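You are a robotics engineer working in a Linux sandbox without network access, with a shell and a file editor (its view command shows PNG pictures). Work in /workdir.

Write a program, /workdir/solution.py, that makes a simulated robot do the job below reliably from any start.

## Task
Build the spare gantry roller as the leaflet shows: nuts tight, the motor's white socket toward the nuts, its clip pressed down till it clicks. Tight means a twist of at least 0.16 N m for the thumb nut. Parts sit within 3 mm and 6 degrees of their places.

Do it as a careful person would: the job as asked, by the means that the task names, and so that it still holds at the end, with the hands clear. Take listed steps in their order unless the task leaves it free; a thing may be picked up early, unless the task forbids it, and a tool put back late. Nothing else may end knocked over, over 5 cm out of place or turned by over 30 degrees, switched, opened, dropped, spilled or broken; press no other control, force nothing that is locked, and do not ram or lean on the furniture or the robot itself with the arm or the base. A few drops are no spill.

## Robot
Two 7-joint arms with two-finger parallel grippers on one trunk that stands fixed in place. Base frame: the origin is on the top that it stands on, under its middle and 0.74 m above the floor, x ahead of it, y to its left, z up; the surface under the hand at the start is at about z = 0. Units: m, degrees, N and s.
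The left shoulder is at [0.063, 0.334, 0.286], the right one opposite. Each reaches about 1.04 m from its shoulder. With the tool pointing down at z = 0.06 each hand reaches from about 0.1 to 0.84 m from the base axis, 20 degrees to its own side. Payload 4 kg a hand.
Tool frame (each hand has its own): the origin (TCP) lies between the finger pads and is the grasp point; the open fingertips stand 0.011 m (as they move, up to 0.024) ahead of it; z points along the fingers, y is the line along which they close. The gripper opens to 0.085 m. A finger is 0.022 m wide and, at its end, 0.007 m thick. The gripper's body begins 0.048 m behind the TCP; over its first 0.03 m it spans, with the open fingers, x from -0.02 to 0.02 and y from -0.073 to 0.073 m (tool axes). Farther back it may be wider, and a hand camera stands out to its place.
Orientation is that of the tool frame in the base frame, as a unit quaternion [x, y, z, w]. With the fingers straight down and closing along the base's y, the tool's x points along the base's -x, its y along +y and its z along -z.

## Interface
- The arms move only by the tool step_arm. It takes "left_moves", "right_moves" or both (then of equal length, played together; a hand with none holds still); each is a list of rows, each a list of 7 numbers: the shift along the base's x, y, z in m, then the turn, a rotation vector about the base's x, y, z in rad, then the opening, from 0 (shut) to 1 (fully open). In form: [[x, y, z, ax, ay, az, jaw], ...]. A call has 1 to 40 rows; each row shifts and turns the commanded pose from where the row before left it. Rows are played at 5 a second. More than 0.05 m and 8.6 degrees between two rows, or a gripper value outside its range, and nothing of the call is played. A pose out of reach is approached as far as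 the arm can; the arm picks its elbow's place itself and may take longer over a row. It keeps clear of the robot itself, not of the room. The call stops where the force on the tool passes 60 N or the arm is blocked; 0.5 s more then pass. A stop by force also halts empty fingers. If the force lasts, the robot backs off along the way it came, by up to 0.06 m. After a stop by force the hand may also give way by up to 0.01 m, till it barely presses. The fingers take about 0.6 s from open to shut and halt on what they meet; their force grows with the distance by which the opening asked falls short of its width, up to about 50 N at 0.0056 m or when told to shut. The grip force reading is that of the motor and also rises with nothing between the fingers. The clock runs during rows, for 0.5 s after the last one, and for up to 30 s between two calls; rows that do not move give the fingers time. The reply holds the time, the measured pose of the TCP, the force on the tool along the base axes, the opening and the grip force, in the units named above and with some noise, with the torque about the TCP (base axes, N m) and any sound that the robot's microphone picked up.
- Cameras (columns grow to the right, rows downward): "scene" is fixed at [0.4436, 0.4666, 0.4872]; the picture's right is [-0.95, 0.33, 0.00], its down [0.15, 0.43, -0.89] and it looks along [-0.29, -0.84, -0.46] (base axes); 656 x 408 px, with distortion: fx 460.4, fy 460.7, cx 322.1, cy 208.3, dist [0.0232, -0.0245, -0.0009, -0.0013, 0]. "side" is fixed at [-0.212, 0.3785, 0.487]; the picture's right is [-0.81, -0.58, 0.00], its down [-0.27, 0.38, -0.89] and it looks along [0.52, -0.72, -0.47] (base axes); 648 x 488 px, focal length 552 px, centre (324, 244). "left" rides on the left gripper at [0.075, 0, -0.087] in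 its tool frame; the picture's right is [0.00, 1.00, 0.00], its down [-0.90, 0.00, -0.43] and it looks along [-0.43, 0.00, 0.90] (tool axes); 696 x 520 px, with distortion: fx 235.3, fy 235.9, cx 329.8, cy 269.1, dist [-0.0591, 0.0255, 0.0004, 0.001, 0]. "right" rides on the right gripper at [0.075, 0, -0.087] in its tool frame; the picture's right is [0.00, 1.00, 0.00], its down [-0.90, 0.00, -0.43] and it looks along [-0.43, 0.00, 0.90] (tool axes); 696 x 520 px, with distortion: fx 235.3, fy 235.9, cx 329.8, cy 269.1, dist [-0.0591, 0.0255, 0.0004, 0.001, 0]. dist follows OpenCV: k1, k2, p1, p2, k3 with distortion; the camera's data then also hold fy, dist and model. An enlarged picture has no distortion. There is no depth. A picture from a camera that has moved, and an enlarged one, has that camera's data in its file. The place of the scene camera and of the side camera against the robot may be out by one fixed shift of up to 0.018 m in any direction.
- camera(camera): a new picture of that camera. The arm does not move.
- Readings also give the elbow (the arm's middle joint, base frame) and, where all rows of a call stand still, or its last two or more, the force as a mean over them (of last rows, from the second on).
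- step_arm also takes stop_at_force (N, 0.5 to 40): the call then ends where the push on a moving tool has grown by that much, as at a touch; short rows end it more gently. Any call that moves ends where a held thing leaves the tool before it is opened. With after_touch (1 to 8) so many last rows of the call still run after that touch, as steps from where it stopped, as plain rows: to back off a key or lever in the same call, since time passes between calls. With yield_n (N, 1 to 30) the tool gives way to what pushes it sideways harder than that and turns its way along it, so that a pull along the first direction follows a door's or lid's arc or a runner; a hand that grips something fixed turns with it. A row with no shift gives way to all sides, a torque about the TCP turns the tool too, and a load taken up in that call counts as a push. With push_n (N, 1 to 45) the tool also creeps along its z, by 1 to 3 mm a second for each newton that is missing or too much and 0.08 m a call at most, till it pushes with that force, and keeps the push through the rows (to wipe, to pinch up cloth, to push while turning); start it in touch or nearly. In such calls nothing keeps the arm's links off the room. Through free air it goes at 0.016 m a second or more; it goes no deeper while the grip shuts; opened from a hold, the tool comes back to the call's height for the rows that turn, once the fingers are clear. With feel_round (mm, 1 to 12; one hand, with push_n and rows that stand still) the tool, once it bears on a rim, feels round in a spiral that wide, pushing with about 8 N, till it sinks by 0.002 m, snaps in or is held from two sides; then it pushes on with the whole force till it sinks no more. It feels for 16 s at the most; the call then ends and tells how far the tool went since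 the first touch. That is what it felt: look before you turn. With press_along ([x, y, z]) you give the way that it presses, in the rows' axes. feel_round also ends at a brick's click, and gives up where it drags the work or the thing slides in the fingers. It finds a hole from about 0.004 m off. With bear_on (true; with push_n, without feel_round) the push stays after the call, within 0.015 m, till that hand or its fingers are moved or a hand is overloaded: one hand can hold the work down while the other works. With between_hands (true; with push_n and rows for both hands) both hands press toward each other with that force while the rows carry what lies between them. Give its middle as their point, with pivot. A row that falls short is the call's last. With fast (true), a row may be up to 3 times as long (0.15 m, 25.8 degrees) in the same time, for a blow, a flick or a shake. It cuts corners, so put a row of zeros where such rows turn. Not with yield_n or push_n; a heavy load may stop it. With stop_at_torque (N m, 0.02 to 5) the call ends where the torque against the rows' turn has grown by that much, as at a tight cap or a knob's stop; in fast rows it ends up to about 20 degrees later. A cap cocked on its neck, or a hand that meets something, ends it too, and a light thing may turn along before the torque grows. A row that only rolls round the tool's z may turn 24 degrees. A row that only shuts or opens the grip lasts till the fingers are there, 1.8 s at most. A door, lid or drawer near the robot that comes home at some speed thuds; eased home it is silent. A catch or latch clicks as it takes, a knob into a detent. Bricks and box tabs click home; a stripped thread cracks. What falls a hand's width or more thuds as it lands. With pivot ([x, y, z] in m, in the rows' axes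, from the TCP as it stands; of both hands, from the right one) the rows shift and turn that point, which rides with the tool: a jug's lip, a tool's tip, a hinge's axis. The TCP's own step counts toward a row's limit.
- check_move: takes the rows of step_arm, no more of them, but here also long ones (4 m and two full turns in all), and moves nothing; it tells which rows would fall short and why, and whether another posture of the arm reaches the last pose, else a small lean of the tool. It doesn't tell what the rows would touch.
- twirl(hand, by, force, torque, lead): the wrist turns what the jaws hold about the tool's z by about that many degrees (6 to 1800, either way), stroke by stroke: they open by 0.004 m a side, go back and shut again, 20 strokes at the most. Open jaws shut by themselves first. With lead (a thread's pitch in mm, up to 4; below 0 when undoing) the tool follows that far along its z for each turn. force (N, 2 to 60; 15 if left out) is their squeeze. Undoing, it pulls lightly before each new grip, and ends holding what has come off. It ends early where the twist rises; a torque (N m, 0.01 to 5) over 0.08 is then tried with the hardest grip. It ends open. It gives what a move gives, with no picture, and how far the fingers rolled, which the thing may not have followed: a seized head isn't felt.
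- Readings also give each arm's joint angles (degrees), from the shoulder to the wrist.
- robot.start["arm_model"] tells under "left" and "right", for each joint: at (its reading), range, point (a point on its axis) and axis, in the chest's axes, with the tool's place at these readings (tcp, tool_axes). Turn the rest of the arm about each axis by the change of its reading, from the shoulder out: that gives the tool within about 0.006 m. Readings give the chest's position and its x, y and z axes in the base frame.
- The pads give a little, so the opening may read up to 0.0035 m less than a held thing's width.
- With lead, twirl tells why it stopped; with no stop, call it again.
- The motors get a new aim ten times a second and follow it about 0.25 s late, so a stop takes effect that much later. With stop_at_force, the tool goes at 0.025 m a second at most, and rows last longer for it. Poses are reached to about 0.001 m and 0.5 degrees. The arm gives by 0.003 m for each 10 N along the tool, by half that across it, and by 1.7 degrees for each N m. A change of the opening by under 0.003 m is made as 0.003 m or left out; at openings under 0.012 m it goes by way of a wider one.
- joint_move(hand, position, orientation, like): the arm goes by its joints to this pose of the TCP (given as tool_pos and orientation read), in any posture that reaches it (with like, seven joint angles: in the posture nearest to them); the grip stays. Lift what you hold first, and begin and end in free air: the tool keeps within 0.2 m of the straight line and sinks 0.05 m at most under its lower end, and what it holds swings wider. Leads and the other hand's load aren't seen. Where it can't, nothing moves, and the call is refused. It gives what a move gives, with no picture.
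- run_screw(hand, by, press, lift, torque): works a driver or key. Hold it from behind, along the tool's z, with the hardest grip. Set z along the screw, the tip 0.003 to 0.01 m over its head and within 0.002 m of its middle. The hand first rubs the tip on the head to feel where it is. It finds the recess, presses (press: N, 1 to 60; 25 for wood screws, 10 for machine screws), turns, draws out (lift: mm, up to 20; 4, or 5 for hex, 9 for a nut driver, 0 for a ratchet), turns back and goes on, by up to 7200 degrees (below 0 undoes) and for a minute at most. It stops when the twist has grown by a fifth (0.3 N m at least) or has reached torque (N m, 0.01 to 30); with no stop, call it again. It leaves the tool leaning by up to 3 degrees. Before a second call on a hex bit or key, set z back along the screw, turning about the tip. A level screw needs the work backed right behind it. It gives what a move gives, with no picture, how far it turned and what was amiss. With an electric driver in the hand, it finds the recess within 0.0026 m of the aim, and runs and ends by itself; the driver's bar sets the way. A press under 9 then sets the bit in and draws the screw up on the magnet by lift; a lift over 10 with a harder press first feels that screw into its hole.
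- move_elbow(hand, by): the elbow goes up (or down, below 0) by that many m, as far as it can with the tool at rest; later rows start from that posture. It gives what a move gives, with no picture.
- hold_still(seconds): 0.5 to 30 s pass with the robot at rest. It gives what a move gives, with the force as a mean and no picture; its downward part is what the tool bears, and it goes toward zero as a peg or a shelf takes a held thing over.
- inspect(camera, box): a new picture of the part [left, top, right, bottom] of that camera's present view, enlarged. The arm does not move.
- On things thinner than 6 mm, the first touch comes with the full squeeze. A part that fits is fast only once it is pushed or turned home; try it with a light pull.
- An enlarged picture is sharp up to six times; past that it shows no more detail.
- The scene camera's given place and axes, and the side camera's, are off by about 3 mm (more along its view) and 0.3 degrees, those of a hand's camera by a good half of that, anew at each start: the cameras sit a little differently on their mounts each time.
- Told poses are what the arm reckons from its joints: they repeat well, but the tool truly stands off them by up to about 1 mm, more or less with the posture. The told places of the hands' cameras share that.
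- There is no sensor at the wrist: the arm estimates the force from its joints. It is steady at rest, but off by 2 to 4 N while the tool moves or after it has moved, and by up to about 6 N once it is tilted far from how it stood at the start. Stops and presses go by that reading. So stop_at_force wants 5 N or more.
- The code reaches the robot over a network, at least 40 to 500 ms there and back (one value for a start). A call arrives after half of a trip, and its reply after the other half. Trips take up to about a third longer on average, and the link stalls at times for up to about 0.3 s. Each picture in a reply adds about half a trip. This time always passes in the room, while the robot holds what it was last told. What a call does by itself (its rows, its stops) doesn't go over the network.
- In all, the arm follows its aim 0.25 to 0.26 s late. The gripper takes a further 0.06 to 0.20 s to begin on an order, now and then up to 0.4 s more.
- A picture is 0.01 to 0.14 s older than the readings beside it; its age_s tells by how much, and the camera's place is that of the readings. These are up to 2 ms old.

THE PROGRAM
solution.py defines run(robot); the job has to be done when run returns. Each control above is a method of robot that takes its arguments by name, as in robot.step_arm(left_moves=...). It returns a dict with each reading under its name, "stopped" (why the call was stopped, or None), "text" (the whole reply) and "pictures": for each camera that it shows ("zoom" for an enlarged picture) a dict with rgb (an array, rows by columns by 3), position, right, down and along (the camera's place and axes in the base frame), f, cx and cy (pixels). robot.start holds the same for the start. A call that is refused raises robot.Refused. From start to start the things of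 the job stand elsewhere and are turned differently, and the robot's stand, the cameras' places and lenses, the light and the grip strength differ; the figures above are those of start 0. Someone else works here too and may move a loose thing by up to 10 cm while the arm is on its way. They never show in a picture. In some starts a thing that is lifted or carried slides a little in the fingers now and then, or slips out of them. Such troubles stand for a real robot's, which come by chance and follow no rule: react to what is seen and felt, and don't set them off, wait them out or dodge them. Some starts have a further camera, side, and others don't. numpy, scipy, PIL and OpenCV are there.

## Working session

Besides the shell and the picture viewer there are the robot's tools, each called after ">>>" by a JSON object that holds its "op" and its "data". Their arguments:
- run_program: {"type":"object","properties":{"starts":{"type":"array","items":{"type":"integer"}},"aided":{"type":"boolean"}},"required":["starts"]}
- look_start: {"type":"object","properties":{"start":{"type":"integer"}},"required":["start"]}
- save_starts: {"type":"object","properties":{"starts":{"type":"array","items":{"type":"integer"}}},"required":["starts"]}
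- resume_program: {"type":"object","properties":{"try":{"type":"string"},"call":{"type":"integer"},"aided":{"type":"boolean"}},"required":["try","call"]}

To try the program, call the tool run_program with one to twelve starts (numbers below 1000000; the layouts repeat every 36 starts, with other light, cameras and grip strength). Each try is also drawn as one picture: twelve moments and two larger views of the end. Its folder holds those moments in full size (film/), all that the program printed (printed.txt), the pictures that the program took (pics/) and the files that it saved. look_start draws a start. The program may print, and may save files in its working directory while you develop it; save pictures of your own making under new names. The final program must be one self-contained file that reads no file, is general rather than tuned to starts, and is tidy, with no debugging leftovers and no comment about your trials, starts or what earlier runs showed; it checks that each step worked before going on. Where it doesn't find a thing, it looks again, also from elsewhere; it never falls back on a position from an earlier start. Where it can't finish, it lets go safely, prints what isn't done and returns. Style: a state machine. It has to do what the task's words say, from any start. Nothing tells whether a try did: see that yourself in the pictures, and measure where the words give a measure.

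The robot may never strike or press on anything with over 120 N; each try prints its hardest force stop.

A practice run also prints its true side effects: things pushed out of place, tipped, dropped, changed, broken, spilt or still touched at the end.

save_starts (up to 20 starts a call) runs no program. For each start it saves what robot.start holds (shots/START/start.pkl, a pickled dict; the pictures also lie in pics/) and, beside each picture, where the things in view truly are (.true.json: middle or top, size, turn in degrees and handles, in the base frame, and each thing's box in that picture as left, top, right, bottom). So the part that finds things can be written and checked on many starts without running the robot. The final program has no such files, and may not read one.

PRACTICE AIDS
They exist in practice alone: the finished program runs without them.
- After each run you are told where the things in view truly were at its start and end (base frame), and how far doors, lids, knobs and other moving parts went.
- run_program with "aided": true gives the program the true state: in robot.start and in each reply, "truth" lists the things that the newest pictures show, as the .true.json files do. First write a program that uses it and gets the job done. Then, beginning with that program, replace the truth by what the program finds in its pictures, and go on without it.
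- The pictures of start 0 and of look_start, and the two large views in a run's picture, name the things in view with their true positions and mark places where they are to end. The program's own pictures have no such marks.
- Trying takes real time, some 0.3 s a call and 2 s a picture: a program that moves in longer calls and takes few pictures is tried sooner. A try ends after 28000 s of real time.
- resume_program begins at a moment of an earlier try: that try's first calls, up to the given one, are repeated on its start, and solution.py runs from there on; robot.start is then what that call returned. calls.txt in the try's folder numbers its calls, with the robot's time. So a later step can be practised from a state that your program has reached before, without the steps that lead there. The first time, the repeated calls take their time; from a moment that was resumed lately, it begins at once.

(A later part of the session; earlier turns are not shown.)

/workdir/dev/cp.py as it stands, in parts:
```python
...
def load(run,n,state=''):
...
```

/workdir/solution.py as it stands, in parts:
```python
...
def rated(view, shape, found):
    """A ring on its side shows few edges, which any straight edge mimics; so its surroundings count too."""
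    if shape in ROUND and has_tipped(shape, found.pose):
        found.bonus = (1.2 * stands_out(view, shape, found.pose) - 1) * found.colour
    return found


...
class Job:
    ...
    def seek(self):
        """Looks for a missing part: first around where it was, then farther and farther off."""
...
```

>>> {"op": "run_program", "data": {"starts": [2016,2055,2095,2136,2178,2219,2260,2301]}}

```text
start 2016: the program ran to its end; ended at 957 s after 429 calls; force stops 0; side effects: none; picture: runs/044_start2016/film.png
truly, at the start (base frame, m): spacer middle [0.278, 0.045, 0.005], turned -119.0 degrees; spacer middle [0.423, -0.154, 0.005], turned 155.0 degrees; grooved wheel middle [0.368, -0.115, 0.007], turned 115.0 degrees; spacer middle [0.268, -0.032, 0.005], turned -90.0 degrees; spacer middle [0.47, -0.122, 0.005], turned 147.0 degrees; grooved wheel middle [0.292, -0.172, 0.007], turned -19.0 degrees; spacer middle [0.414, -0.285, 0.005], turned -145.0 degrees; spacer middle [0.181, -0.212, 0.005], turned 179.0 degrees; grooved wheel middle [0.114, 0.04, 0.007], turned 144.0 degrees; belt idler middle [0.154, -0.322, 0.006], turned -116.0 degrees; belt idler middle [0.365, -0.194, 0.006], turned -131.0 degrees; motor plate middle [0.129, -0.526, 0.011], turned -92.0 degrees; stepper motor middle [0.362, -0.751, 0.038], turned 97.0 degrees; thumb nut middle [0.162, -0.393, 0.009], turned 62.0 degrees; thumb nut middle [0.283, -0.61, 0.009], turned -82.0 degrees; thumb nut middle [0.23, -0.793, 0.009], turned 95.0 degrees
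truly, at the end (base frame, m): spacer middle [0.23, -0.329, 0.045], turned -91.0 degrees; spacer middle [0.23, -0.329, 0.021], turned 79.0 degrees; grooved wheel middle [0.281, -0.371, 0.033], turned 124.0 degrees; spacer middle [0.282, -0.288, 0.045], turned -97.0 degrees; spacer middle [0.281, -0.372, 0.045], turned 68.0 degrees; grooved wheel middle [0.282, -0.288, 0.033], turned -22.0 degrees; spacer middle [0.282, -0.287, 0.021], turned 167.0 degrees; spacer middle [0.28, -0.372, 0.021], turned -150.0 degrees; grooved wheel middle [0.23, -0.329, 0.033], turned 176.0 degrees; belt idler middle [0.307, -0.344, 0.037], turned -86.0 degrees; belt idler middle [0.308, -0.316, 0.037], turned 136.0 degrees; motor plate middle [0.284, -0.329, 0.061], turned -91.0 degrees; stepper motor middle [0.326, -0.33, 0.067], turned -91.0 degrees; thumb nut middle [0.23, -0.329, 0.067], turned -120.0 degrees; thumb nut middle [0.282, -0.288, 0.067], turned -48.0 degrees; thumb nut middle [0.281, -0.372, 0.067], turned 169.0 degrees
pick: the fingers did not get the idler
A nut stands fast at a twist of 0.36 N m.
A nut stands fast at a twist of 0.34 N m.
A nut stands fast at a twist of 0.33 N m.
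The clip has clicked; the gantry roller is built.

start 2055: the program ran to its end; ended at 921 s after 432 calls; force stops 0; side effects: none; picture: runs/044_start2055/film.png
truly, at the start (base frame, m): spacer middle [0.462, 0.136, 0.005], turned -115.0 degrees; spacer middle [0.427, 0.062, 0.005], turned -155.0 degrees; grooved wheel middle [0.222, 0.114, 0.007], turned 111.0 degrees; spacer middle [0.046, 0.132, 0.005], turned 176.0 degrees; spacer middle [0.059, 0.258, 0.005], turned 132.0 degrees; grooved wheel middle [0.309, 0.229, 0.007], turned 157.0 degrees; spacer middle [0.178, -0.1, 0.005], turned -132.0 degrees; spacer middle [0.248, 0.166, 0.005], turned -14.0 degrees; grooved wheel middle [0.334, 0.352, 0.007], turned 64.0 degrees; belt idler middle [0.425, 0.201, 0.006], turned -166.0 degrees; belt idler middle [0.079, 0.055, 0.006], turned -67.0 degrees; motor plate middle [0.375, -0.2, 0.019], turned 14.0 degrees; stepper motor middle [0.245, -0.52, 0.038], turned -109.0 degrees; thumb nut middle [0.518, -0.405, 0.009], turned -84.0 degrees; thumb nut middle [0.181, -0.291, 0.009], turned 17.0 degrees; thumb nut middle [0.266, -0.311, 0.009], turned -158.0 degrees
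truly, at the end (base frame, m): spacer middle [0.281, -0.072, 0.045], turned -113.0 degrees; spacer middle [0.281, -0.072, 0.021], turned -156.0 degrees; grooved wheel middle [0.282, 0.012, 0.033], turned 96.0 degrees; spacer middle [0.282, 0.012, 0.045], turned 130.0 degrees; spacer middle [0.23, -0.029, 0.045], turned 164.0 degrees; grooved wheel middle [0.281, -0.072, 0.033], turned 174.0 degrees; spacer middle [0.281, 0.012, 0.021], turned -150.0 degrees; spacer middle [0.23, -0.029, 0.021], turned -20.0 degrees; grooved wheel middle [0.23, -0.029, 0.033], turned 20.0 degrees; belt idler middle [0.308, -0.016, 0.037], turned -173.0 degrees; belt idler middle [0.307, -0.044, 0.037], turned -55.0 degrees; motor plate middle [0.284, -0.029, 0.061], turned -90.0 degrees; stepper motor middle [0.326, -0.029, 0.067], turned -90.0 degrees; thumb nut middle [0.282, 0.012, 0.067], turned -177.0 degrees; thumb nut middle [0.23, -0.029, 0.067], turned 25.0 degrees; thumb nut middle [0.281, -0.072, 0.067], turned 126.0 degrees
A nut stands fast at a twist of 0.41 N m.
A nut stands fast at a twist of 0.38 N m.
A nut stands fast at a twist of 0.27 N m.
The clip has clicked; the gantry roller is built.

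start 2095: the program ran to its end; ended at 1063 s after 461 calls; force stops 0; side effects: none; picture: runs/044_start2095/film.png
truly, at the start (base frame, m): spacer middle [0.43, 0.179, 0.005], turned 158.0 degrees; spacer middle [0.187, 0.11, 0.005], turned 46.0 degrees; grooved wheel middle [0.4, -0.086, 0.007], turned -49.0 degrees; spacer middle [0.236, 0.104, 0.005], turned 83.0 degrees; spacer middle [0.332, 0.25, 0.005], turned -99.0 degrees; grooved wheel middle [0.265, 0.265, 0.007], turned 51.0 degrees; spacer middle [0.192, 0.061, 0.005], turned -88.0 degrees; spacer middle [0.274, 0.083, 0.005], turned -126.0 degrees; grooved wheel middle [0.323, 0.158, 0.007], turned -81.0 degrees; belt idler middle [0.36, 0.296, 0.006], turned -125.0 degrees; belt idler middle [0.154, 0.286, 0.006], turned -124.0 degrees; motor plate middle [0.218, -0.173, 0.021], turned 87.0 degrees; stepper motor middle [0.272, -0.372, 0.024], turned 127.0 degrees; thumb nut middle [0.158, -0.123, 0.009], turned -136.0 degrees; thumb nut middle [0.097, -0.18, 0.009], turned 177.0 degrees; thumb nut middle [0.221, -0.419, 0.009], turned 81.0 degrees
truly, at the end (base frame, m): spacer middle [0.281, -0.072, 0.045], turned 157.0 degrees; spacer middle [0.282, 0.012, 0.045], turned 30.0 degrees; grooved wheel middle [0.282, 0.012, 0.033], turned -52.0 degrees; spacer middle [0.281, -0.072, 0.021], turned 51.0 degrees; spacer middle [0.23, -0.029, 0.045], turned -101.0 degrees; grooved wheel middle [0.23, -0.029, 0.033], turned 35.0 degrees; spacer middle [0.23, -0.029, 0.021], turned -106.0 degrees; spacer middle [0.282, 0.012, 0.021], turned -127.0 degrees; grooved wheel middle [0.281, -0.072, 0.033], turned -84.0 degrees; belt idler middle [0.307, -0.044, 0.037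], turned -65.0 degrees; belt idler middle [0.307, -0.016, 0.037], turned 175.0 degrees; motor plate middle [0.284, -0.03, 0.061], turned -91.0 degrees; stepper motor middle [0.326, -0.031, 0.067], turned -91.0 degrees; thumb nut middle [0.282, 0.012, 0.067], turned 126.0 degrees; thumb nut middle [0.281, -0.072, 0.067], turned 120.0 degrees; thumb nut middle [0.23, -0.029, 0.067], turned -60.0 degrees
A nut stands fast at a twist of 0.48 N m.
A nut stands fast at a twist of 0.39 N m.
A nut stands fast at a twist of 0.49 N m.
The clip has clicked; the gantry roller is built.

start 2136: the program ran to its end; ended at 1427 s after 604 calls; force stops 0; side effects: none; picture: runs/044_start2136/film.png
truly, at the start (base frame, m): spacer middle [0.432, 0.035, 0.005], turned 149.0 degrees; spacer middle [0.094, -0.114, 0.005], turned 104.0 degrees; grooved wheel middle [0.278, 0.156, 0.007], turned 31.0 degrees; spacer middle [0.081, -0.077, 0.005], turned -129.0 degrees; spacer middle [0.382, 0.129, 0.005], turned 171.0 degrees; grooved wheel middle [0.334, 0.091, 0.007], turned -5.0 degrees; spacer middle [0.134, 0.297, 0.005], turned -158.0 degrees; spacer middle [0.268, 0.267, 0.005], turned -24.0 degrees; grooved wheel middle [0.073, 0.211, 0.007], turned 62.0 degrees; belt idler middle [0.22, 0.186, 0.006], turned -1.0 degrees; belt idler middle [0.29, 0.212, 0.006], turned 33.0 degrees; motor plate middle [0.318, -0.199, 0.024], turned -125.0 degrees; stepper motor middle [0.403, -0.274, 0.024], turned -3.0 degrees; thumb nut middle [0.044, -0.233, 0.009], turned 58.0 degrees; thumb nut middle [0.186, -0.286, 0.009], turned -101.0 degrees; thumb nut middle [0.419, -0.156, 0.009], turned -98.0 degrees
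truly, at the end (base frame, m): spacer middle [0.282, 0.012, 0.021], turned 116.0 degrees; spacer middle [0.23, -0.029, 0.021], turned 119.0 degrees; grooved wheel middle [0.281, -0.072, 0.033], turned 1.0 degrees; spacer middle [0.281, -0.072, 0.045], turned -164.0 degrees; spacer middle [0.28, -0.072, 0.021], turned 140.0 degrees; grooved wheel middle [0.282, 0.012, 0.033], turned -4.0 degrees; spacer middle [0.23, -0.029, 0.045], turned -146.0 degrees; spacer middle [0.282, 0.013, 0.045], turned -41.0 degrees; grooved wheel middle [0.23, -0.029, 0.033], turned -1.0 degrees; belt idler middle [0.307, -0.044, 0.037], turned 37.0 degrees; belt idler middle [0.308, -0.016, 0.037], turned -41.0 degrees; motor plate middle [0.284, -0.029, 0.061], turned -91.0 degrees; stepper motor middle [0.326, -0.03, 0.067], turned -91.0 degrees; thumb nut middle [0.23, -0.029, 0.067], turned -164.0 degrees; thumb nut middle [0.281, -0.072, 0.067], turned 132.0 degrees; thumb nut middle [0.282, 0.012, 0.067], turned 148.0 degrees
pick: the left arm was stopped: stopped in row 5 (left hand): the held thing left the tool; the commanded pose is now the measured one
A nut stands fast at a twist of 0.47 N m.
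A nut stands fast at a twist of 0.45 N m.
insert: the nut does not go down
insert: the nut does not go down
insert: the nut does not go down
insert: the nut does not go down
insert: the nut does not go down
insert: the nut does not go down
insert: the nut does not go down
insert: the nut does not go down
insert: the nut does not go down
insert: the nut does not go down
A nut stands fast at a twist of 0.49 N m.
approach: the motor is not where it was
seek: no motor is to be seen
choose: no way to take the motor
verify: the motor is not on its seat
The clip has clicked; the gantry roller is built.

start 2178: the program ran to its end; ended at 1058 s after 474 calls; force stops 0; side effects: none; picture: runs/044_start2178/film.png
truly, at the start (base frame, m): spacer middle [0.258, 0.529, 0.005], turned 148.0 degrees; spacer middle [0.423, 0.02, 0.005], turned 94.0 degrees; grooved wheel middle [0.363, 0.564, 0.007], turned -2.0 degrees; spacer middle [0.395, 0.207, 0.005], turned -46.0 degrees; spacer middle [0.204, 0.357, 0.005], turned 19.0 degrees; grooved wheel middle [0.308, 0.415, 0.007], turned -43.0 degrees; spacer middle [0.389, 0.15, 0.005], turned -140.0 degrees; spacer middle [0.243, 0.383, 0.005], turned -86.0 degrees; grooved wheel middle [0.267, 0.276, 0.007], turned 79.0 degrees; belt idler middle [0.343, 0.311, 0.006], turned -48.0 degrees; belt idler middle [0.497, 0.45, 0.006], turned -121.0 degrees; motor plate middle [0.194, -0.013, 0.023], turned 44.0 degrees; stepper motor middle [0.34, -0.166, 0.038], turned 158.0 degrees; thumb nut middle [0.372, 0.055, 0.009], turned 64.0 degrees; thumb nut middle [0.135, -0.186, 0.009], turned 156.0 degrees; thumb nut middle [0.122, -0.255, 0.009], turned 133.0 degrees
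truly, at the end (base frame, m): spacer middle [0.229, 0.171, 0.045], turned 169.0 degrees; spacer middle [0.229, 0.171, 0.021], turned 122.0 degrees; grooved wheel middle [0.229, 0.171, 0.033], turned -64.0 degrees; spacer middle [0.28, 0.128, 0.021], turned -46.0 degrees; spacer middle [0.281, 0.212, 0.045], turned 1.0 degrees; grooved wheel middle [0.28, 0.128, 0.033], turned -61.0 degrees; spacer middle [0.281, 0.212, 0.021], turned -141.0 degrees; spacer middle [0.28, 0.128, 0.045], turned -70.0 degrees; grooved wheel middle [0.281, 0.212, 0.033], turned 89.0 degrees; belt idler middle [0.307, 0.183, 0.037], turned -92.0 degrees; belt idler middle [0.307, 0.155, 0.037], turned -67.0 degrees; motor plate middle [0.283, 0.17, 0.061], turned -91.0 degrees; stepper motor middle [0.325, 0.169, 0.067], turned -91.0 degrees; thumb nut middle [0.281, 0.212, 0.067], turned -3.0 degrees; thumb nut middle [0.28, 0.128, 0.067], turned 57.0 degrees; thumb nut middle [0.229, 0.171, 0.067], turned -160.0 degrees
A nut stands fast at a twist of 0.29 N m.
A nut stands fast at a twist of 0.36 N m.
run_down: no room to turn the nut
run_down: no room to turn the nut
run_down: no room to turn the nut
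A nut stands fast at a twist of 0.37 N m.
pick: the left arm was stopped: stopped in row 8 (left hand): the held thing left the tool; the commanded pose is now the measured one
The clip has clicked; the gantry roller is built.

start 2219: the program ran to its end; ended at 1069 s after 468 calls; force stops 0; side effects: none; picture: runs/044_start2219/film.png
truly, at the start (base frame, m): spacer middle [0.184, -0.086, 0.005], turned -65.0 degrees; spacer middle [0.306, 0.238, 0.005], turned -92.0 degrees; grooved wheel middle [0.203, 0.194, 0.007], turned 109.0 degrees; spacer middle [0.221, 0.073, 0.005], turned 51.0 degrees; spacer middle [0.14, -0.12, 0.005], turned 127.0 degrees; grooved wheel middle [0.083, 0.119, 0.007], turned -44.0 degrees; spacer middle [0.397, 0.193, 0.005], turned -144.0 degrees; spacer middle [0.486, 0.251, 0.005], turned -154.0 degrees; grooved wheel middle [0.276, 0.097, 0.007], turned -150.0 degrees; belt idler middle [0.401, 0.126, 0.006], turned -14.0 degrees; belt idler middle [0.247, 0.256, 0.006], turned -50.0 degrees; motor plate middle [0.33, -0.229, 0.025], turned -105.0 degrees; stepper motor middle [0.556, -0.335, 0.038], turned 170.0 degrees; thumb nut middle [0.512, -0.276, 0.009], turned 86.0 degrees; thumb nut middle [0.401, -0.349, 0.009], turned 161.0 degrees; thumb nut middle [0.044, -0.164, 0.009], turned -40.0 degrees
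truly, at the end (base frame, m): spacer middle [0.282, 0.012, 0.021], turned -85.0 degrees; spacer middle [0.28, -0.072, 0.045], turned -109.0 degrees; grooved wheel middle [0.28, -0.071, 0.033], turned 79.0 degrees; spacer middle [0.28, -0.071, 0.021], turned 34.0 degrees; spacer middle [0.23, -0.029, 0.021], turned 142.0 degrees; grooved wheel middle [0.23, -0.029, 0.033], turned -69.0 degrees; spacer middle [0.281, 0.013, 0.045], turned -146.0 degrees; spacer middle [0.229, -0.029, 0.045], turned -153.0 degrees; grooved wheel middle [0.282, 0.012, 0.033], turned -138.0 degrees; belt idler middle [0.307, -0.044, 0.037], turned -29.0 degrees; belt idler middle [0.307, -0.016, 0.037], turned -66.0 degrees; motor plate middle [0.284, -0.03, 0.061], turned -91.0 degrees; stepper motor middle [0.326, -0.03, 0.067], turned -90.0 degrees; thumb nut middle [0.28, -0.072, 0.067], turned 58.0 degrees; thumb nut middle [0.282, 0.012, 0.067], turned -179.0 degrees; thumb nut middle [0.23, -0.029, 0.067], turned -75.0 degrees
pick: the fingers did not get the nut
A nut stands fast at a twist of 0.33 N m.
A nut stands fast at a twist of 0.33 N m.
A nut stands fast at a twist of 0.29 N m.
The clip has clicked; the gantry roller is built.

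start 2260: the program ran to its end; ended at 1113 s after 473 calls; force stops 0; side effects: none; picture: runs/044_start2260/film.png
truly, at the start (base frame, m): spacer middle [0.151, -0.273, 0.005], turned 39.0 degrees; spacer middle [0.1, -0.05, 0.005], turned -14.0 degrees; grooved wheel middle [0.424, -0.236, 0.007], turned -141.0 degrees; spacer middle [0.268, 0.134, 0.005], turned 61.0 degrees; spacer middle [0.342, 0.066, 0.005], turned 12.0 degrees; grooved wheel middle [0.356, -0.035, 0.007], turned 8.0 degrees; spacer middle [0.174, -0.205, 0.005], turned -80.0 degrees; spacer middle [0.339, -0.086, 0.005], turned -122.0 degrees; grooved wheel middle [0.421, -0.038, 0.007], turned 152.0 degrees; belt idler middle [0.203, -0.09, 0.006], turned -118.0 degrees; belt idler middle [0.165, 0.143, 0.006], turned -49.0 degrees; motor plate middle [0.225, -0.418, 0.022], turned -180.0 degrees; stepper motor middle [0.147, -0.606, 0.038], turned -114.0 degrees; thumb nut middle [0.468, -0.531, 0.009], turned 59.0 degrees; thumb nut middle [0.198, -0.537, 0.009], turned -179.0 degrees; thumb nut middle [0.215, -0.67, 0.009], turned 130.0 degrees
truly, at the end (base frame, m): spacer middle [0.281, -0.272, 0.045], turned 48.0 degrees; spacer middle [0.282, -0.188, 0.045], turned 12.0 degrees; grooved wheel middle [0.282, -0.188, 0.033], turned -59.0 degrees; spacer middle [0.23, -0.229, 0.021], turned 70.0 degrees; spacer middle [0.281, -0.272, 0.021], turned -6.0 degrees; grooved wheel middle [0.281, -0.272, 0.033], turned -28.0 degrees; spacer middle [0.23, -0.229, 0.045], turned -84.0 degrees; spacer middle [0.282, -0.188, 0.021], turned -104.0 degrees; grooved wheel middle [0.23, -0.229, 0.033], turned 89.0 degrees; belt idler middle [0.307, -0.244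, 0.037], turned -163.0 degrees; belt idler middle [0.308, -0.216, 0.037], turned -118.0 degrees; motor plate middle [0.284, -0.23, 0.061], turned -90.0 degrees; stepper motor middle [0.326, -0.23, 0.067], turned -90.0 degrees; thumb nut middle [0.282, -0.188, 0.067], turned 87.0 degrees; thumb nut middle [0.23, -0.229, 0.067], turned 56.0 degrees; thumb nut middle [0.28, -0.272, 0.067], turned 160.0 degrees
A nut stands fast at a twist of 0.54 N m.
A nut stands fast at a twist of 0.63 N m.
bring: the right arm was stopped: stopped (right hand): the held thing left the tool; the commanded pose is now the measured one
approach: the nut is not where it was
A nut stands fast at a twist of 0.36 N m.
The clip has clicked; the gantry roller is built.

start 2301: the program ran to its end; ended at 904 s after 433 calls; force stops 0; side effects: none; picture: runs/044_start2301/film.png
truly, at the start (base frame, m): spacer middle [0.073, -0.037, 0.005], turned 88.0 degrees; spacer middle [0.307, -0.035, 0.005], turned 15.0 degrees; grooved wheel middle [0.352, 0.347, 0.007], turned -77.0 degrees; spacer middle [0.099, 0.077, 0.005], turned -89.0 degrees; spacer middle [0.297, 0.183, 0.005], turned -56.0 degrees; grooved wheel middle [0.175, 0.215, 0.007], turned 133.0 degrees; spacer middle [0.374, 0.071, 0.005], turned -167.0 degrees; spacer middle [0.292, 0.241, 0.005], turned -138.0 degrees; grooved wheel middle [0.356, 0.165, 0.007], turned 165.0 degrees; belt idler middle [0.227, 0.199, 0.006], turned 84.0 degrees; belt idler middle [0.349, 0.287, 0.006], turned 163.0 degrees; motor plate middle [0.254, -0.158, 0.022], turned -120.0 degrees; stepper motor middle [0.461, -0.267, 0.038], turned -40.0 degrees; thumb nut middle [0.031, -0.185, 0.009], turned -136.0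 degrees; thumb nut middle [0.004, -0.096, 0.009], turned 22.0 degrees; thumb nut middle [0.408, -0.116, 0.009], turned -147.0 degrees
truly, at the end (base frame, m): spacer middle [0.179, 0.071, 0.045], turned 70.0 degrees; spacer middle [0.232, 0.112, 0.021], turned 36.0 degrees; grooved wheel middle [0.179, 0.071, 0.033], turned -31.0 degrees; spacer middle [0.179, 0.071, 0.021], turned -89.0 degrees; spacer middle [0.23, 0.028, 0.021], turned -58.0 degrees; grooved wheel middle [0.232, 0.112, 0.033], turned 149.0 degrees; spacer middle [0.232, 0.112, 0.045], turned -152.0 degrees; spacer middle [0.23, 0.029, 0.045], turned -145.0 degrees; grooved wheel middle [0.23, 0.029, 0.033], turned 160.0 degrees; belt idler middle [0.257, 0.084, 0.037], turned 70.0 degrees; belt idler middle [0.257, 0.056, 0.037], turned 119.0 degrees; motor plate middle [0.233, 0.07, 0.061], turned -91.0 degrees; stepper motor middle [0.275, 0.07, 0.067], turned -91.0 degrees; thumb nut middle [0.179, 0.071, 0.067], turned 56.0 degrees; thumb nut middle [0.23, 0.028, 0.067], turned 34.0 degrees; thumb nut middle [0.231, 0.112, 0.067], turned 112.0 degrees
A nut stands fast at a twist of 0.30 N m.
A nut stands fast at a twist of 0.26 N m.
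A nut stands fast at a twist of 0.45 N m.
The clip has clicked; the gantry roller is built.
```

```bash
cd /workdir
cat > dev/ends2.py <<'X'
"""last picture of each try of a final build"""
import sys,glob,os,cv2,numpy as np
ims=[]
for d in sorted(glob.glob(f'/workdir/runs/{sys.argv[1]}_*')):
    f=sorted(glob.glob(d+'/pics/*.png'),key=lambda f:int(os.path.basename(f).split('_')[0]))[-1]
    im=cv2.resize(cv2.imread(f),(400,300)); cv2.putText(im,d.split('start')[-1],(4,18),0,.6,(0,255,255),2); ims.append(im)
while len(ims)%4: ims.append(0*ims[0])
cv2.imwrite('/workdir/view/a.png',np.vstack([np.hstack(ims[i:i+4]) for i in range(0,len(ims),4)]))
X
python dev/ends2.py 044; ls runs/044_start2136; awk '{printf "%s:%s ", $1, substr($4,1,2)}' runs/044_start2136/calls.txt | cut -c2200-4300; ls runs/044_start2136/pics | grep -c png
```

```text
calls.txt
film
film.png
pics
printed.txt
solution.py
st 331:jo 332:jo 333:jo 334:in 335:st 336:st 337:st 338:jo 339:jo 340:jo 341:in 342:st 343:st 344:jo 345:in 346:st 347:st 348:jo 349:in 350:st 351:st 352:jo 353:in 354:st 355:st 356:jo 357:in 358:st 359:st 360:jo 361:in 362:st 363:st 364:jo 365:in 366:st 367:st 368:jo 369:in 370:st 371:st 372:jo 373:in 374:st 375:st 376:jo 377:in 378:st 379:st 380:jo 381:in 382:st 383:st 384:st 385:jo 386:in 387:st 388:st 389:st 390:jo 391:in 392:in 393:st 394:st 395:st 396:st 397:st 398:st 399:st 400:st 401:st 402:st 403:st 404:st 405:st 406:st 407:st 408:st 409:st 410:st 411:st 412:st 413:st 414:st 415:st 416:st 417:st 418:st 419:st 420:st 421:st 422:st 423:st 424:st 425:st 426:st 427:st 428:st 429:st 430:st 431:st 432:st 433:st 434:st 435:st 436:st 437:st 438:st 439:st 440:st 441:st 442:st 443:st 444:st 445:st 446:st 447:st 448:st 449:st 450:st 451:st 452:st 453:st 454:st 455:st 456:st 457:st 458:st 459:st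 460:st 461:st 462:st 463:st 464:st 465:st 466:st 467:st 468:st 469:st 470:st 471:st 472:st 473:st 474:st 475:st 476:st 477:st 478:st 479:st 480:in 481:st 482:jo 483:jo 484:in 485:st 486:jo 487:ca 488:in 489:jo 490:ca 491:in 492:jo 493:ca 494:in 495:in 496:jo 497:ca 498:in 499:in 500:jo 501:ca 502:in 503:jo 504:ca 505:in 506:in 507:jo 508:ca 509:in 510:in 511:in 512:jo 513:ca 514:in 515:jo 516:ca 517:in 518:in 519:jo 520:ca 521:in 522:in 523:in 524:jo 525:ca 526:in 527:st 528:jo 529:in 530:jo 531:in 532:st 533:st 534:st 535:jo 536:in 537:in 538:st 539:st 540:st 541:in 542:jo 543:ho 544:in 545:jo 546:ho 547:in 548:in 549:st 550:jo 551:ca 552:in 553:jo 554:ca 555:in 556:in 557:jo 558:ca 559:in 560:in 561:in 562:jo 563:ca 564:in 565:in 566:in 567:st 568:jo 569:in 570:jo 571:in 572:st 573:st 574:st 575:jo 576:in 577:in 578:st 579:st 580:st 581:in 582:st 583:jo 584:jo 585:in 586:st 587:st 588:st 589:jo 590:jo 591:in 592:in 593:st 594:st 595:st 596:st 597:jo 598:st 599:st 600:st 601:st 602:st 603:in 604:st 
169
```

View /workdir/view/a.png

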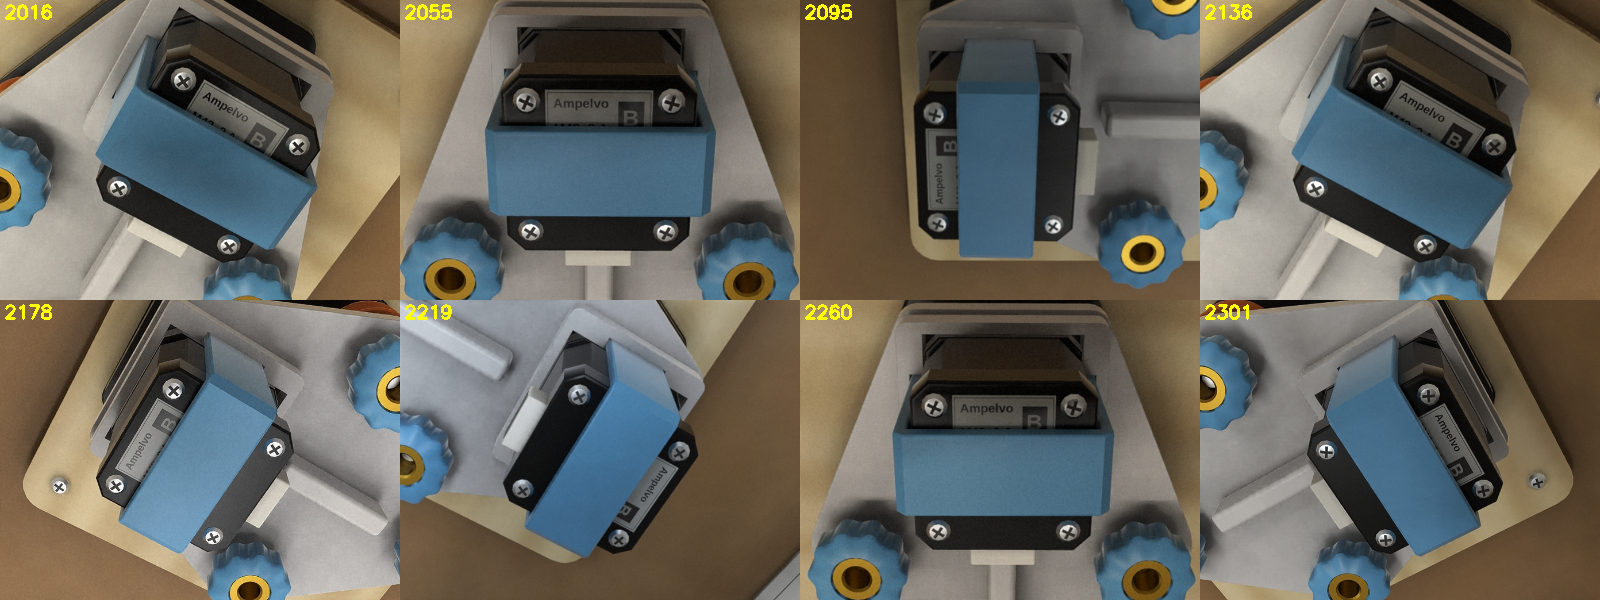

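```bash
cd /workdir && cat > dev/bycall.py <<'X'
"""pictures of a final-build try by call number"""
import sys,glob,os,cv2,json,numpy as np
def files(run):
    d=sorted(glob.glob(f'/workdir/runs/{run}*'))[0]
    calls=[int(l.split()[0]) for l in open(d+'/calls.txt') if l.split()[-1] in ('camera','inspect')]
    fs=[f for f in sorted(glob.glob(d+'/pics/*.png'),key=lambda f:int(os.path.basename(f).split('_')[0])) if not os.path.basename(f).startswith('000')]
    return dict(zip(calls,fs[-len(calls):]))
if __name__=='__main__':
    F=files(sys.argv[1]); ims=[]
    for n in map(int,sys.argv[2:]):
        im=cv2.resize(cv2.imread(F[n]),(400,300)); j=json.load(open(F[n][:-4]+'.json'))
        cv2.putText(im,'%d %s'%(n,(np.array(j['position'])*1e3).round().astype(int)),(4,18),0,.55,(0,255,255),2); ims.append(im)
    while len(ims)%4: ims.append(0*ims[0])
    cv2.imwrite('/workdir/view/a.png',np.vstack([np.hstack(ims[i:i+4]) for i in range(0,len(ims),4)]))
X
awk '$1>=322 && $1<=332 {printf "%s:%s ", $1, substr($4,1,2)}' runs/044_start2136/calls.txt; python dev/bycall.py 044_start2136 334 341 345 381 386 484 531 536 541 544 571 581
```

```text
322:st 323:st 324:st 325:st 326:st 327:st 328:st 329:in 330:st 331:jo 332:jo 
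```

View /workdir/view/a.png

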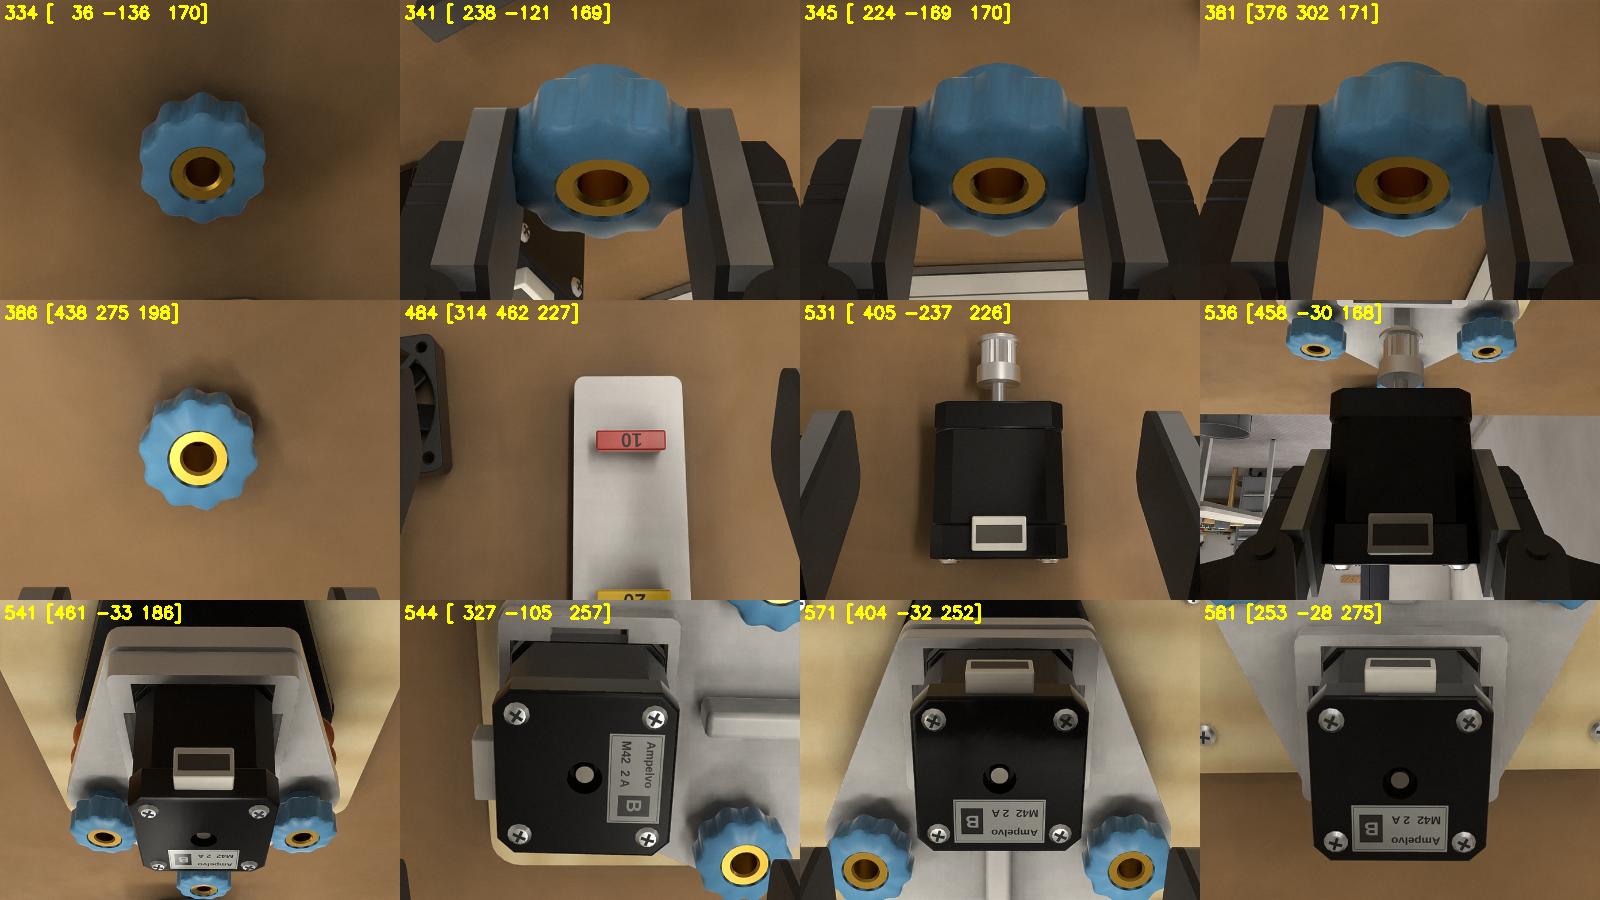

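```bash
cd /workdir
./build.sh; grep -n "def feel" -A26 src/d_arms.py; grep -n "def roll_range" -A24 src/e_planning.py
```

```text
2564 solution.py
242:    def feel(self, *legs, force=6):
243-        """Moves likewise, but slowly and only up to a touch; tells whether there was one."""
244-        reply = self.play(self.through(legs) + self.still(1), stop_at_force=force)
245-        if "as much as was asked" in (reply["stopped"] or ""):
246-            return True
247-        self.check(reply)
248-        if norm(step_between(self.order, self.pose)[:3]) > 5 * MM:
249-            raise Trouble(f"the {self.name} arm fell short")
250-        return False
251-
252-    def set_gap(self, gap):
253-        self.play(self.jaws(gap) + self.still(1))
254-
255-    def swing(self, pose, joints):
256-        reply = self.link.call("joint_move", hand=self.name, position=pose[:3, 3].tolist(), like=joints.tolist(),
257-                               orientation=Rotation.from_matrix(pose[:3, :3]).as_quat().tolist())
258-        self.order = self.pose if reply["stopped"] else pose
259-        self.check(reply)
260-
261-    def settle(self):
262-        self.link.call("hold_still", seconds=0.5)
263-
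264-    def viewpoint(self, pose):
265-        """The camera as it would stand at a pose of the tool, for planning a picture."""
266-        view = copy.copy(self.first_view)
267-        view.pose = pose @ self.camera
268-        return view
149:    def roll_range(self, hand, nut, tool, gap):
150-        """How far the open hand may roll back and onward from the tool's pose, in degrees."""
151-        arm, idle = hand.arm, self.other(hand)
152-        clearance = self.room.gauge(nut, idle.arm.solids(idle.joints))
153-        middle = arm.rolled(hand.joints, tool, np.linspace(spin_to(tool, hand.pose), 0, 15))[-1]
154-        ends = []
155-        for rolls in (np.arange(0, -SWEEP - 1, -5), np.arange(0, SWEEP + 1, 5)):
156-            postures = arm.rolled(middle, tool, rolls)
157-            free = ((arm.slack(postures, (8, 8, 8, 0, 8, 4, 8)) > 0)
158-                    & (clearance(*arm.balls(postures, WRIST_BALLS)) > 0.008)
159-                    & (clearance(*arm.balls(postures, gripper(round(gap / MM))[1])) > 2 * MM))
160-            ends.append(rolls[1:][np.logical_and.accumulate(free[1:])].tolist())
161-        return min(ends[0], default=0), max(ends[1], default=0)
162-
163-    def passable(self, hand, clearance, balls, start, end):
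164-        """Whether the joints' straight way is one the robot takes, and clear of everything."""
165-        places = hand.arm.chain(np.linspace(start, end, 12))[0][:, 7]
166-        line = unit(places[-1] - places[0])
167-        along = np.clip((places - places[0]) @ line, 0, norm(places[-1] - places[0]))
168-        if norm(places - places[0] - np.outer(along, line)).max() > 0.18:
169-            return False
170-        if places[:, 2].min() < places[[0, -1], 2].min() - 0.04:
171-            return False
172-        count = int(max(norm(np.diff(places, axis=0)).sum() / 0.012, abs(end - start).max() / 6)) + 3
173-        centres, radii = hand.arm.balls(np.linspace(start, end, count), balls)
```

>>> {"op": "run_program", "data": {"starts": [2136,2178]}}

```text
start 2136: the program ran to its end; ended at 886 s after 427 calls; force stops 0; side effects: none; picture: runs/045_start2136/film.png
truly, at the start (base frame, m): spacer middle [0.432, 0.035, 0.005], turned 149.0 degrees; spacer middle [0.094, -0.114, 0.005], turned 104.0 degrees; grooved wheel middle [0.278, 0.156, 0.007], turned 31.0 degrees; spacer middle [0.081, -0.077, 0.005], turned -129.0 degrees; spacer middle [0.382, 0.129, 0.005], turned 171.0 degrees; grooved wheel middle [0.334, 0.091, 0.007], turned -5.0 degrees; spacer middle [0.134, 0.297, 0.005], turned -158.0 degrees; spacer middle [0.268, 0.267, 0.005], turned -24.0 degrees; grooved wheel middle [0.073, 0.211, 0.007], turned 62.0 degrees; belt idler middle [0.22, 0.186, 0.006], turned -1.0 degrees; belt idler middle [0.29, 0.212, 0.006], turned 33.0 degrees; motor plate middle [0.318, -0.199, 0.024], turned -125.0 degrees; stepper motor middle [0.403, -0.274, 0.024], turned -3.0 degrees; thumb nut middle [0.044, -0.233, 0.009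], turned 58.0 degrees; thumb nut middle [0.186, -0.286, 0.009], turned -101.0 degrees; thumb nut middle [0.419, -0.156, 0.009], turned -98.0 degrees
truly, at the end (base frame, m): spacer middle [0.281, 0.013, 0.021], turned 163.0 degrees; spacer middle [0.229, -0.029, 0.021], turned 74.0 degrees; grooved wheel middle [0.28, -0.071, 0.033], turned -1.0 degrees; spacer middle [0.28, -0.071, 0.045], turned -164.0 degrees; spacer middle [0.28, -0.071, 0.021], turned 154.0 degrees; grooved wheel middle [0.282, 0.013, 0.033], turned 22.0 degrees; spacer middle [0.229, -0.029, 0.045], turned -142.0 degrees; spacer middle [0.282, 0.013, 0.045], turned -42.0 degrees; grooved wheel middle [0.229, -0.029, 0.033], turned 18.0 degrees; belt idler middle [0.307, -0.016, 0.037], turned -38.0 degrees; belt idler middle [0.307, -0.044, 0.037], turned -12.0 degrees; motor plate middle [0.284, -0.029, 0.061], turned -90.0 degrees; stepper motor middle [0.326, -0.029, 0.067], turned -90.0 degrees; thumb nut middle [0.23, -0.029, 0.067], turned 51.0 degrees; thumb nut middle [0.281, -0.072, 0.067], turned 132.0 degrees; thumb nut middle [0.282, 0.012, 0.067], turned 149.0 degrees
A nut stands fast at a twist of 0.57 N m.
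A nut stands fast at a twist of 0.27 N m.
A nut stands fast at a twist of 0.26 N m.
The clip has clicked; the gantry roller is built.

start 2178: the program ran to its end; ended at 1097 s after 471 calls; force stops 0; side effects: none; picture: runs/045_start2178/film.png
truly, at the start (base frame, m): spacer middle [0.258, 0.529, 0.005], turned 148.0 degrees; spacer middle [0.423, 0.02, 0.005], turned 94.0 degrees; grooved wheel middle [0.363, 0.564, 0.007], turned -2.0 degrees; spacer middle [0.395, 0.207, 0.005], turned -46.0 degrees; spacer middle [0.204, 0.357, 0.005], turned 19.0 degrees; grooved wheel middle [0.308, 0.415, 0.007], turned -43.0 degrees; spacer middle [0.389, 0.15, 0.005], turned -140.0 degrees; spacer middle [0.243, 0.383, 0.005], turned -86.0 degrees; grooved wheel middle [0.267, 0.276, 0.007], turned 79.0 degrees; belt idler middle [0.343, 0.311, 0.006], turned -48.0 degrees; belt idler middle [0.497, 0.45, 0.006], turned -121.0 degrees; motor plate middle [0.194, -0.013, 0.023], turned 44.0 degrees; stepper motor middle [0.34, -0.166, 0.038], turned 158.0 degrees; thumb nut middle [0.372, 0.055, 0.009], turned 64.0 degrees; thumb nut middle [0.135, -0.186, 0.009], turned 156.0 degrees; thumb nut middle [0.122, -0.255, 0.009], turned 133.0 degrees
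truly, at the end (base frame, m): spacer middle [0.282, 0.212, 0.045], turned 102.0 degrees; spacer middle [0.23, 0.171, 0.021], turned 123.0 degrees; grooved wheel middle [0.23, 0.171, 0.033], turned 125.0 degrees; spacer middle [0.28, 0.128, 0.021], turned -47.0 degrees; spacer middle [0.23, 0.171, 0.045], turned 37.0 degrees; grooved wheel middle [0.28, 0.128, 0.033], turned -62.0 degrees; spacer middle [0.282, 0.213, 0.021], turned -166.0 degrees; spacer middle [0.28, 0.128, 0.045], turned -74.0 degrees; grooved wheel middle [0.282, 0.212, 0.033], turned 92.0 degrees; belt idler middle [0.308, 0.184, 0.037], turned -93.0 degrees; belt idler middle [0.307, 0.156, 0.037], turned -70.0 degrees; motor plate middle [0.284, 0.17, 0.061], turned -91.0 degrees; stepper motor middle [0.326, 0.169, 0.067], turned -92.0 degrees; thumb nut middle [0.282, 0.212, 0.067], turned -4.0 degrees; thumb nut middle [0.28, 0.128, 0.067], turned 115.0 degrees; thumb nut middle [0.23, 0.171, 0.067], turned 90.0 degrees
pick: the right arm was stopped: stopped in row 7 (right hand): the held thing left the tool; the commanded pose is now the measured one
bring: the left arm was stopped: stopped (left hand): the held thing left the tool; the commanded pose is now the measured one
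choose: no way to take the plate
A nut stands fast at a twist of 0.39 N m.
A nut stands fast at a twist of 0.35 N m.
pick: the left arm was stopped: stopped in row 7 (left hand): the held thing left the tool; the commanded pose is now the measured one
A nut stands fast at a twist of 0.42 N m.
The clip has clicked; the gantry roller is built.
```

```bash
cd /workdir && awk '$1>=334 && $1<=390 {printf "%s:%s:%.1f ", $1, substr($4,1,2), $2-t} {t=$2}' runs/044_start2136/calls.txt; echo; grep -n "^plan nut" -A14 runs/045_start2136/log.txt | grep -A14 ASIDE | cut -c1-200 | head -30; grep -n "^plan motor\|^locate motor\|^held motor" runs/045_start2136/log.txt | cut -c1-200; grep -m1 "^parts" runs/045_start2136/log.txt | tr ';' '\n' | grep motor;  awk '$1>=300 && $1<=440 {printf "%s%s ", ($4=="step_arm"?"":$1":"), ($4=="step_arm"?".":substr($4,1,2))}' runs/044_start2178/calls.txt
```

```text
334:in:0.1 335:st:4.1 336:st:1.2 337:st:2.0 338:jo:3.9 339:jo:1.5 340:jo:1.9 341:in:0.0 342:st:4.1 343:st:1.8 344:jo:4.2 345:in:0.1 346:st:4.0 347:st:1.8 348:jo:4.2 349:in:0.0 350:st:4.1 351:st:1.8 352:jo:3.9 353:in:0.1 354:st:4.0 355:st:1.8 356:jo:3.9 357:in:0.1 358:st:3.9 359:st:1.8 360:jo:4.1 361:in:0.1 362:st:4.1 363:st:1.8 364:jo:4.0 365:in:0.1 366:st:4.0 367:st:1.8 368:jo:3.8 369:in:0.1 370:st:4.0 371:st:1.8 372:jo:4.0 373:in:0.1 374:st:4.0 375:st:1.8 376:jo:4.0 377:in:0.1 378:st:3.9 379:st:1.8 380:jo:4.7 381:in:0.1 382:st:4.9 383:st:1.2 384:st:2.4 385:jo:3.0 386:in:0.1 387:st:4.0 388:st:1.4 389:st:2.8 390:jo:2.8 
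527:plan nut [43.1, -231.2, 8.4, 3.9, 0.2] left pitch -15 cost 34.5 pick 2.4 place 0.1 [ 80.  40. -23.  95.  36.  38. 128.] [ 22.  24. -12. 125.  34.  37.  59.] ASIDE [381.4, 229.7, 9.1, 60.0, 0.0]
528-== approach
529-#289 t610.9 r1264 cpu3.2 step_arm left  2rows d[0. 0. 0.] jaw40.0 -> [279.8 -71.3 150.4] F[0.9, 0.8, 0.8] gap39.7 gf0 q[ 45  32 -24  97  15  54 156]
530-#290 t613.2 r1266 cpu0.0 joint_move left  -> [  42.6 -231.2  143.6] F[1.0, -1.0, 1.0] gap39.7 gf0 q[ 80  37 -24  92  31  44 132] off2
531-#291 t614.2 r1266 cpu0.0 joint_move left  -> [  42.7 -231.   103.8] F[0.2, -1.7, 2.0] gap39.7 gf0 q[ 81  40 -22  95  34  38 129] off2
532-#292 t614.2 r1267 cpu0.0 inspect left
533-locate nut [43.5, -233.2, 8.9, 3.9, 0.6] [ 0.5 -2.1  0.4 -0.4 -0.2  0. ] sup0.86 col1.00 seen1.00
534-== pick
535-#293 t618.4 r1270 cpu0.1 step_arm left {'stop_at_force': 8} 17rows d[  0.4  -1.9 -74.6] jaw40.0 -> [  42.7 -231.7   29.1] F[0.2, -1.5, 2.1] gap39.7 gf0 q[ 85  47 -16  98  41  27 121]
536-#294 t619.6 r1270 cpu0.0 step_arm left  2rows d[0. 0. 0.] jaw0.0 -> [  42.7 -231.7   29.3] F[0.1, -1.6, 2.7] gap28.5 gf40 q[ 85  47 -16  98  41  27 121] T[0.06, -0.12, -0.09]
537-#295 t621.6 r1272 cpu0.0 step_arm left  7rows d[-0.2  0.6 90. ] jaw0.0 -> [  42.  -232.   119.7] F[-0.8, -0.1, -0.3] gap28.5 gf40 q[ 80  39 -24  94  35  40 128] T[-0.21, -0.08, -0.08]
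538-== bring
539-#296 t624.3 r1275 cpu0.5 joint_move left  -> [ 117.1 -185.9  175.3] F[-0.5, -0.9, 0.1] gap28.5 gf40 q[ 58  31 -39 103  38  39 100] off1
540-#297 t625.9 r1277 cpu0.0 joint_move left  -> [ 306.8 -169.1  224.3] F[-1.7, -0.3, 0.5] gap28.5 gf39 q[ 56  27 -21  94  33  46 108] off0
541-#298 t629.2 r1280 cpu0.0 joint_move left  -> [381.  229.5 104.9] F[-0.6, -2.4, 0.0] gap28.5 gf40 q[ 22  24 -12 125  34  38  59] off1
689:plan motor [403.1, -285.1, 21.8, 157.4, 90.4] left pitch 45 cost 32.2 pick 0.1 place 8.1 [ 46.  47.   1.  94. -83.  33. -60.] [ 35.  55.  -0.  64. -24. 100. 149.] 
694:locate motor [402.4, -282.9, 20.9, 59.1, 89.9] [  -0.7    2.3   -0.9  -11.  -178.6    0.5] sup0.85 col0.96 seen1.00
696:plan motor [402.4, -282.9, 20.9, 59.1, 89.9] left pitch 45 cost 23.1 pick 0.1 place 4.0 [ 46.  47.   2.  94. -82.  33. -62.] [  83.   30.   -2.  121.   68.   50. -140.] 
700:locate motor [402.3, -282.8, 20.9, 54.3, 89.9] [-0.1  0.1  0.   0.  -0.   0. ] sup0.83 col0.94 seen1.00
710:held motor [-0.6  0.  -0.3 -0.1 -0.   0.1] sup0.91 col1.00 seen0.95
 motor 403,-285,21/90 0.65
. 301:jo 302:in . . . 306:jo 307:jo 308:in 309:in . . . . . . . . . . . . . . . . . . . . . . . . . . . . . . . . . . . . . . . . . . . . . . . . . . . 361:jo 362:in . . . . . . . . . . . . . . . . . . 381:jo 382:in . . . . . . . . . . . . . 396:jo 397:in . . . . . . . . . . . . . . . . . 415:in . 417:jo 418:jo 419:jo 420:jo 421:in . . . . . 427:jo 428:ca 429:in . 431:jo 432:in . . . 436:jo 437:in 438:in . . 
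```

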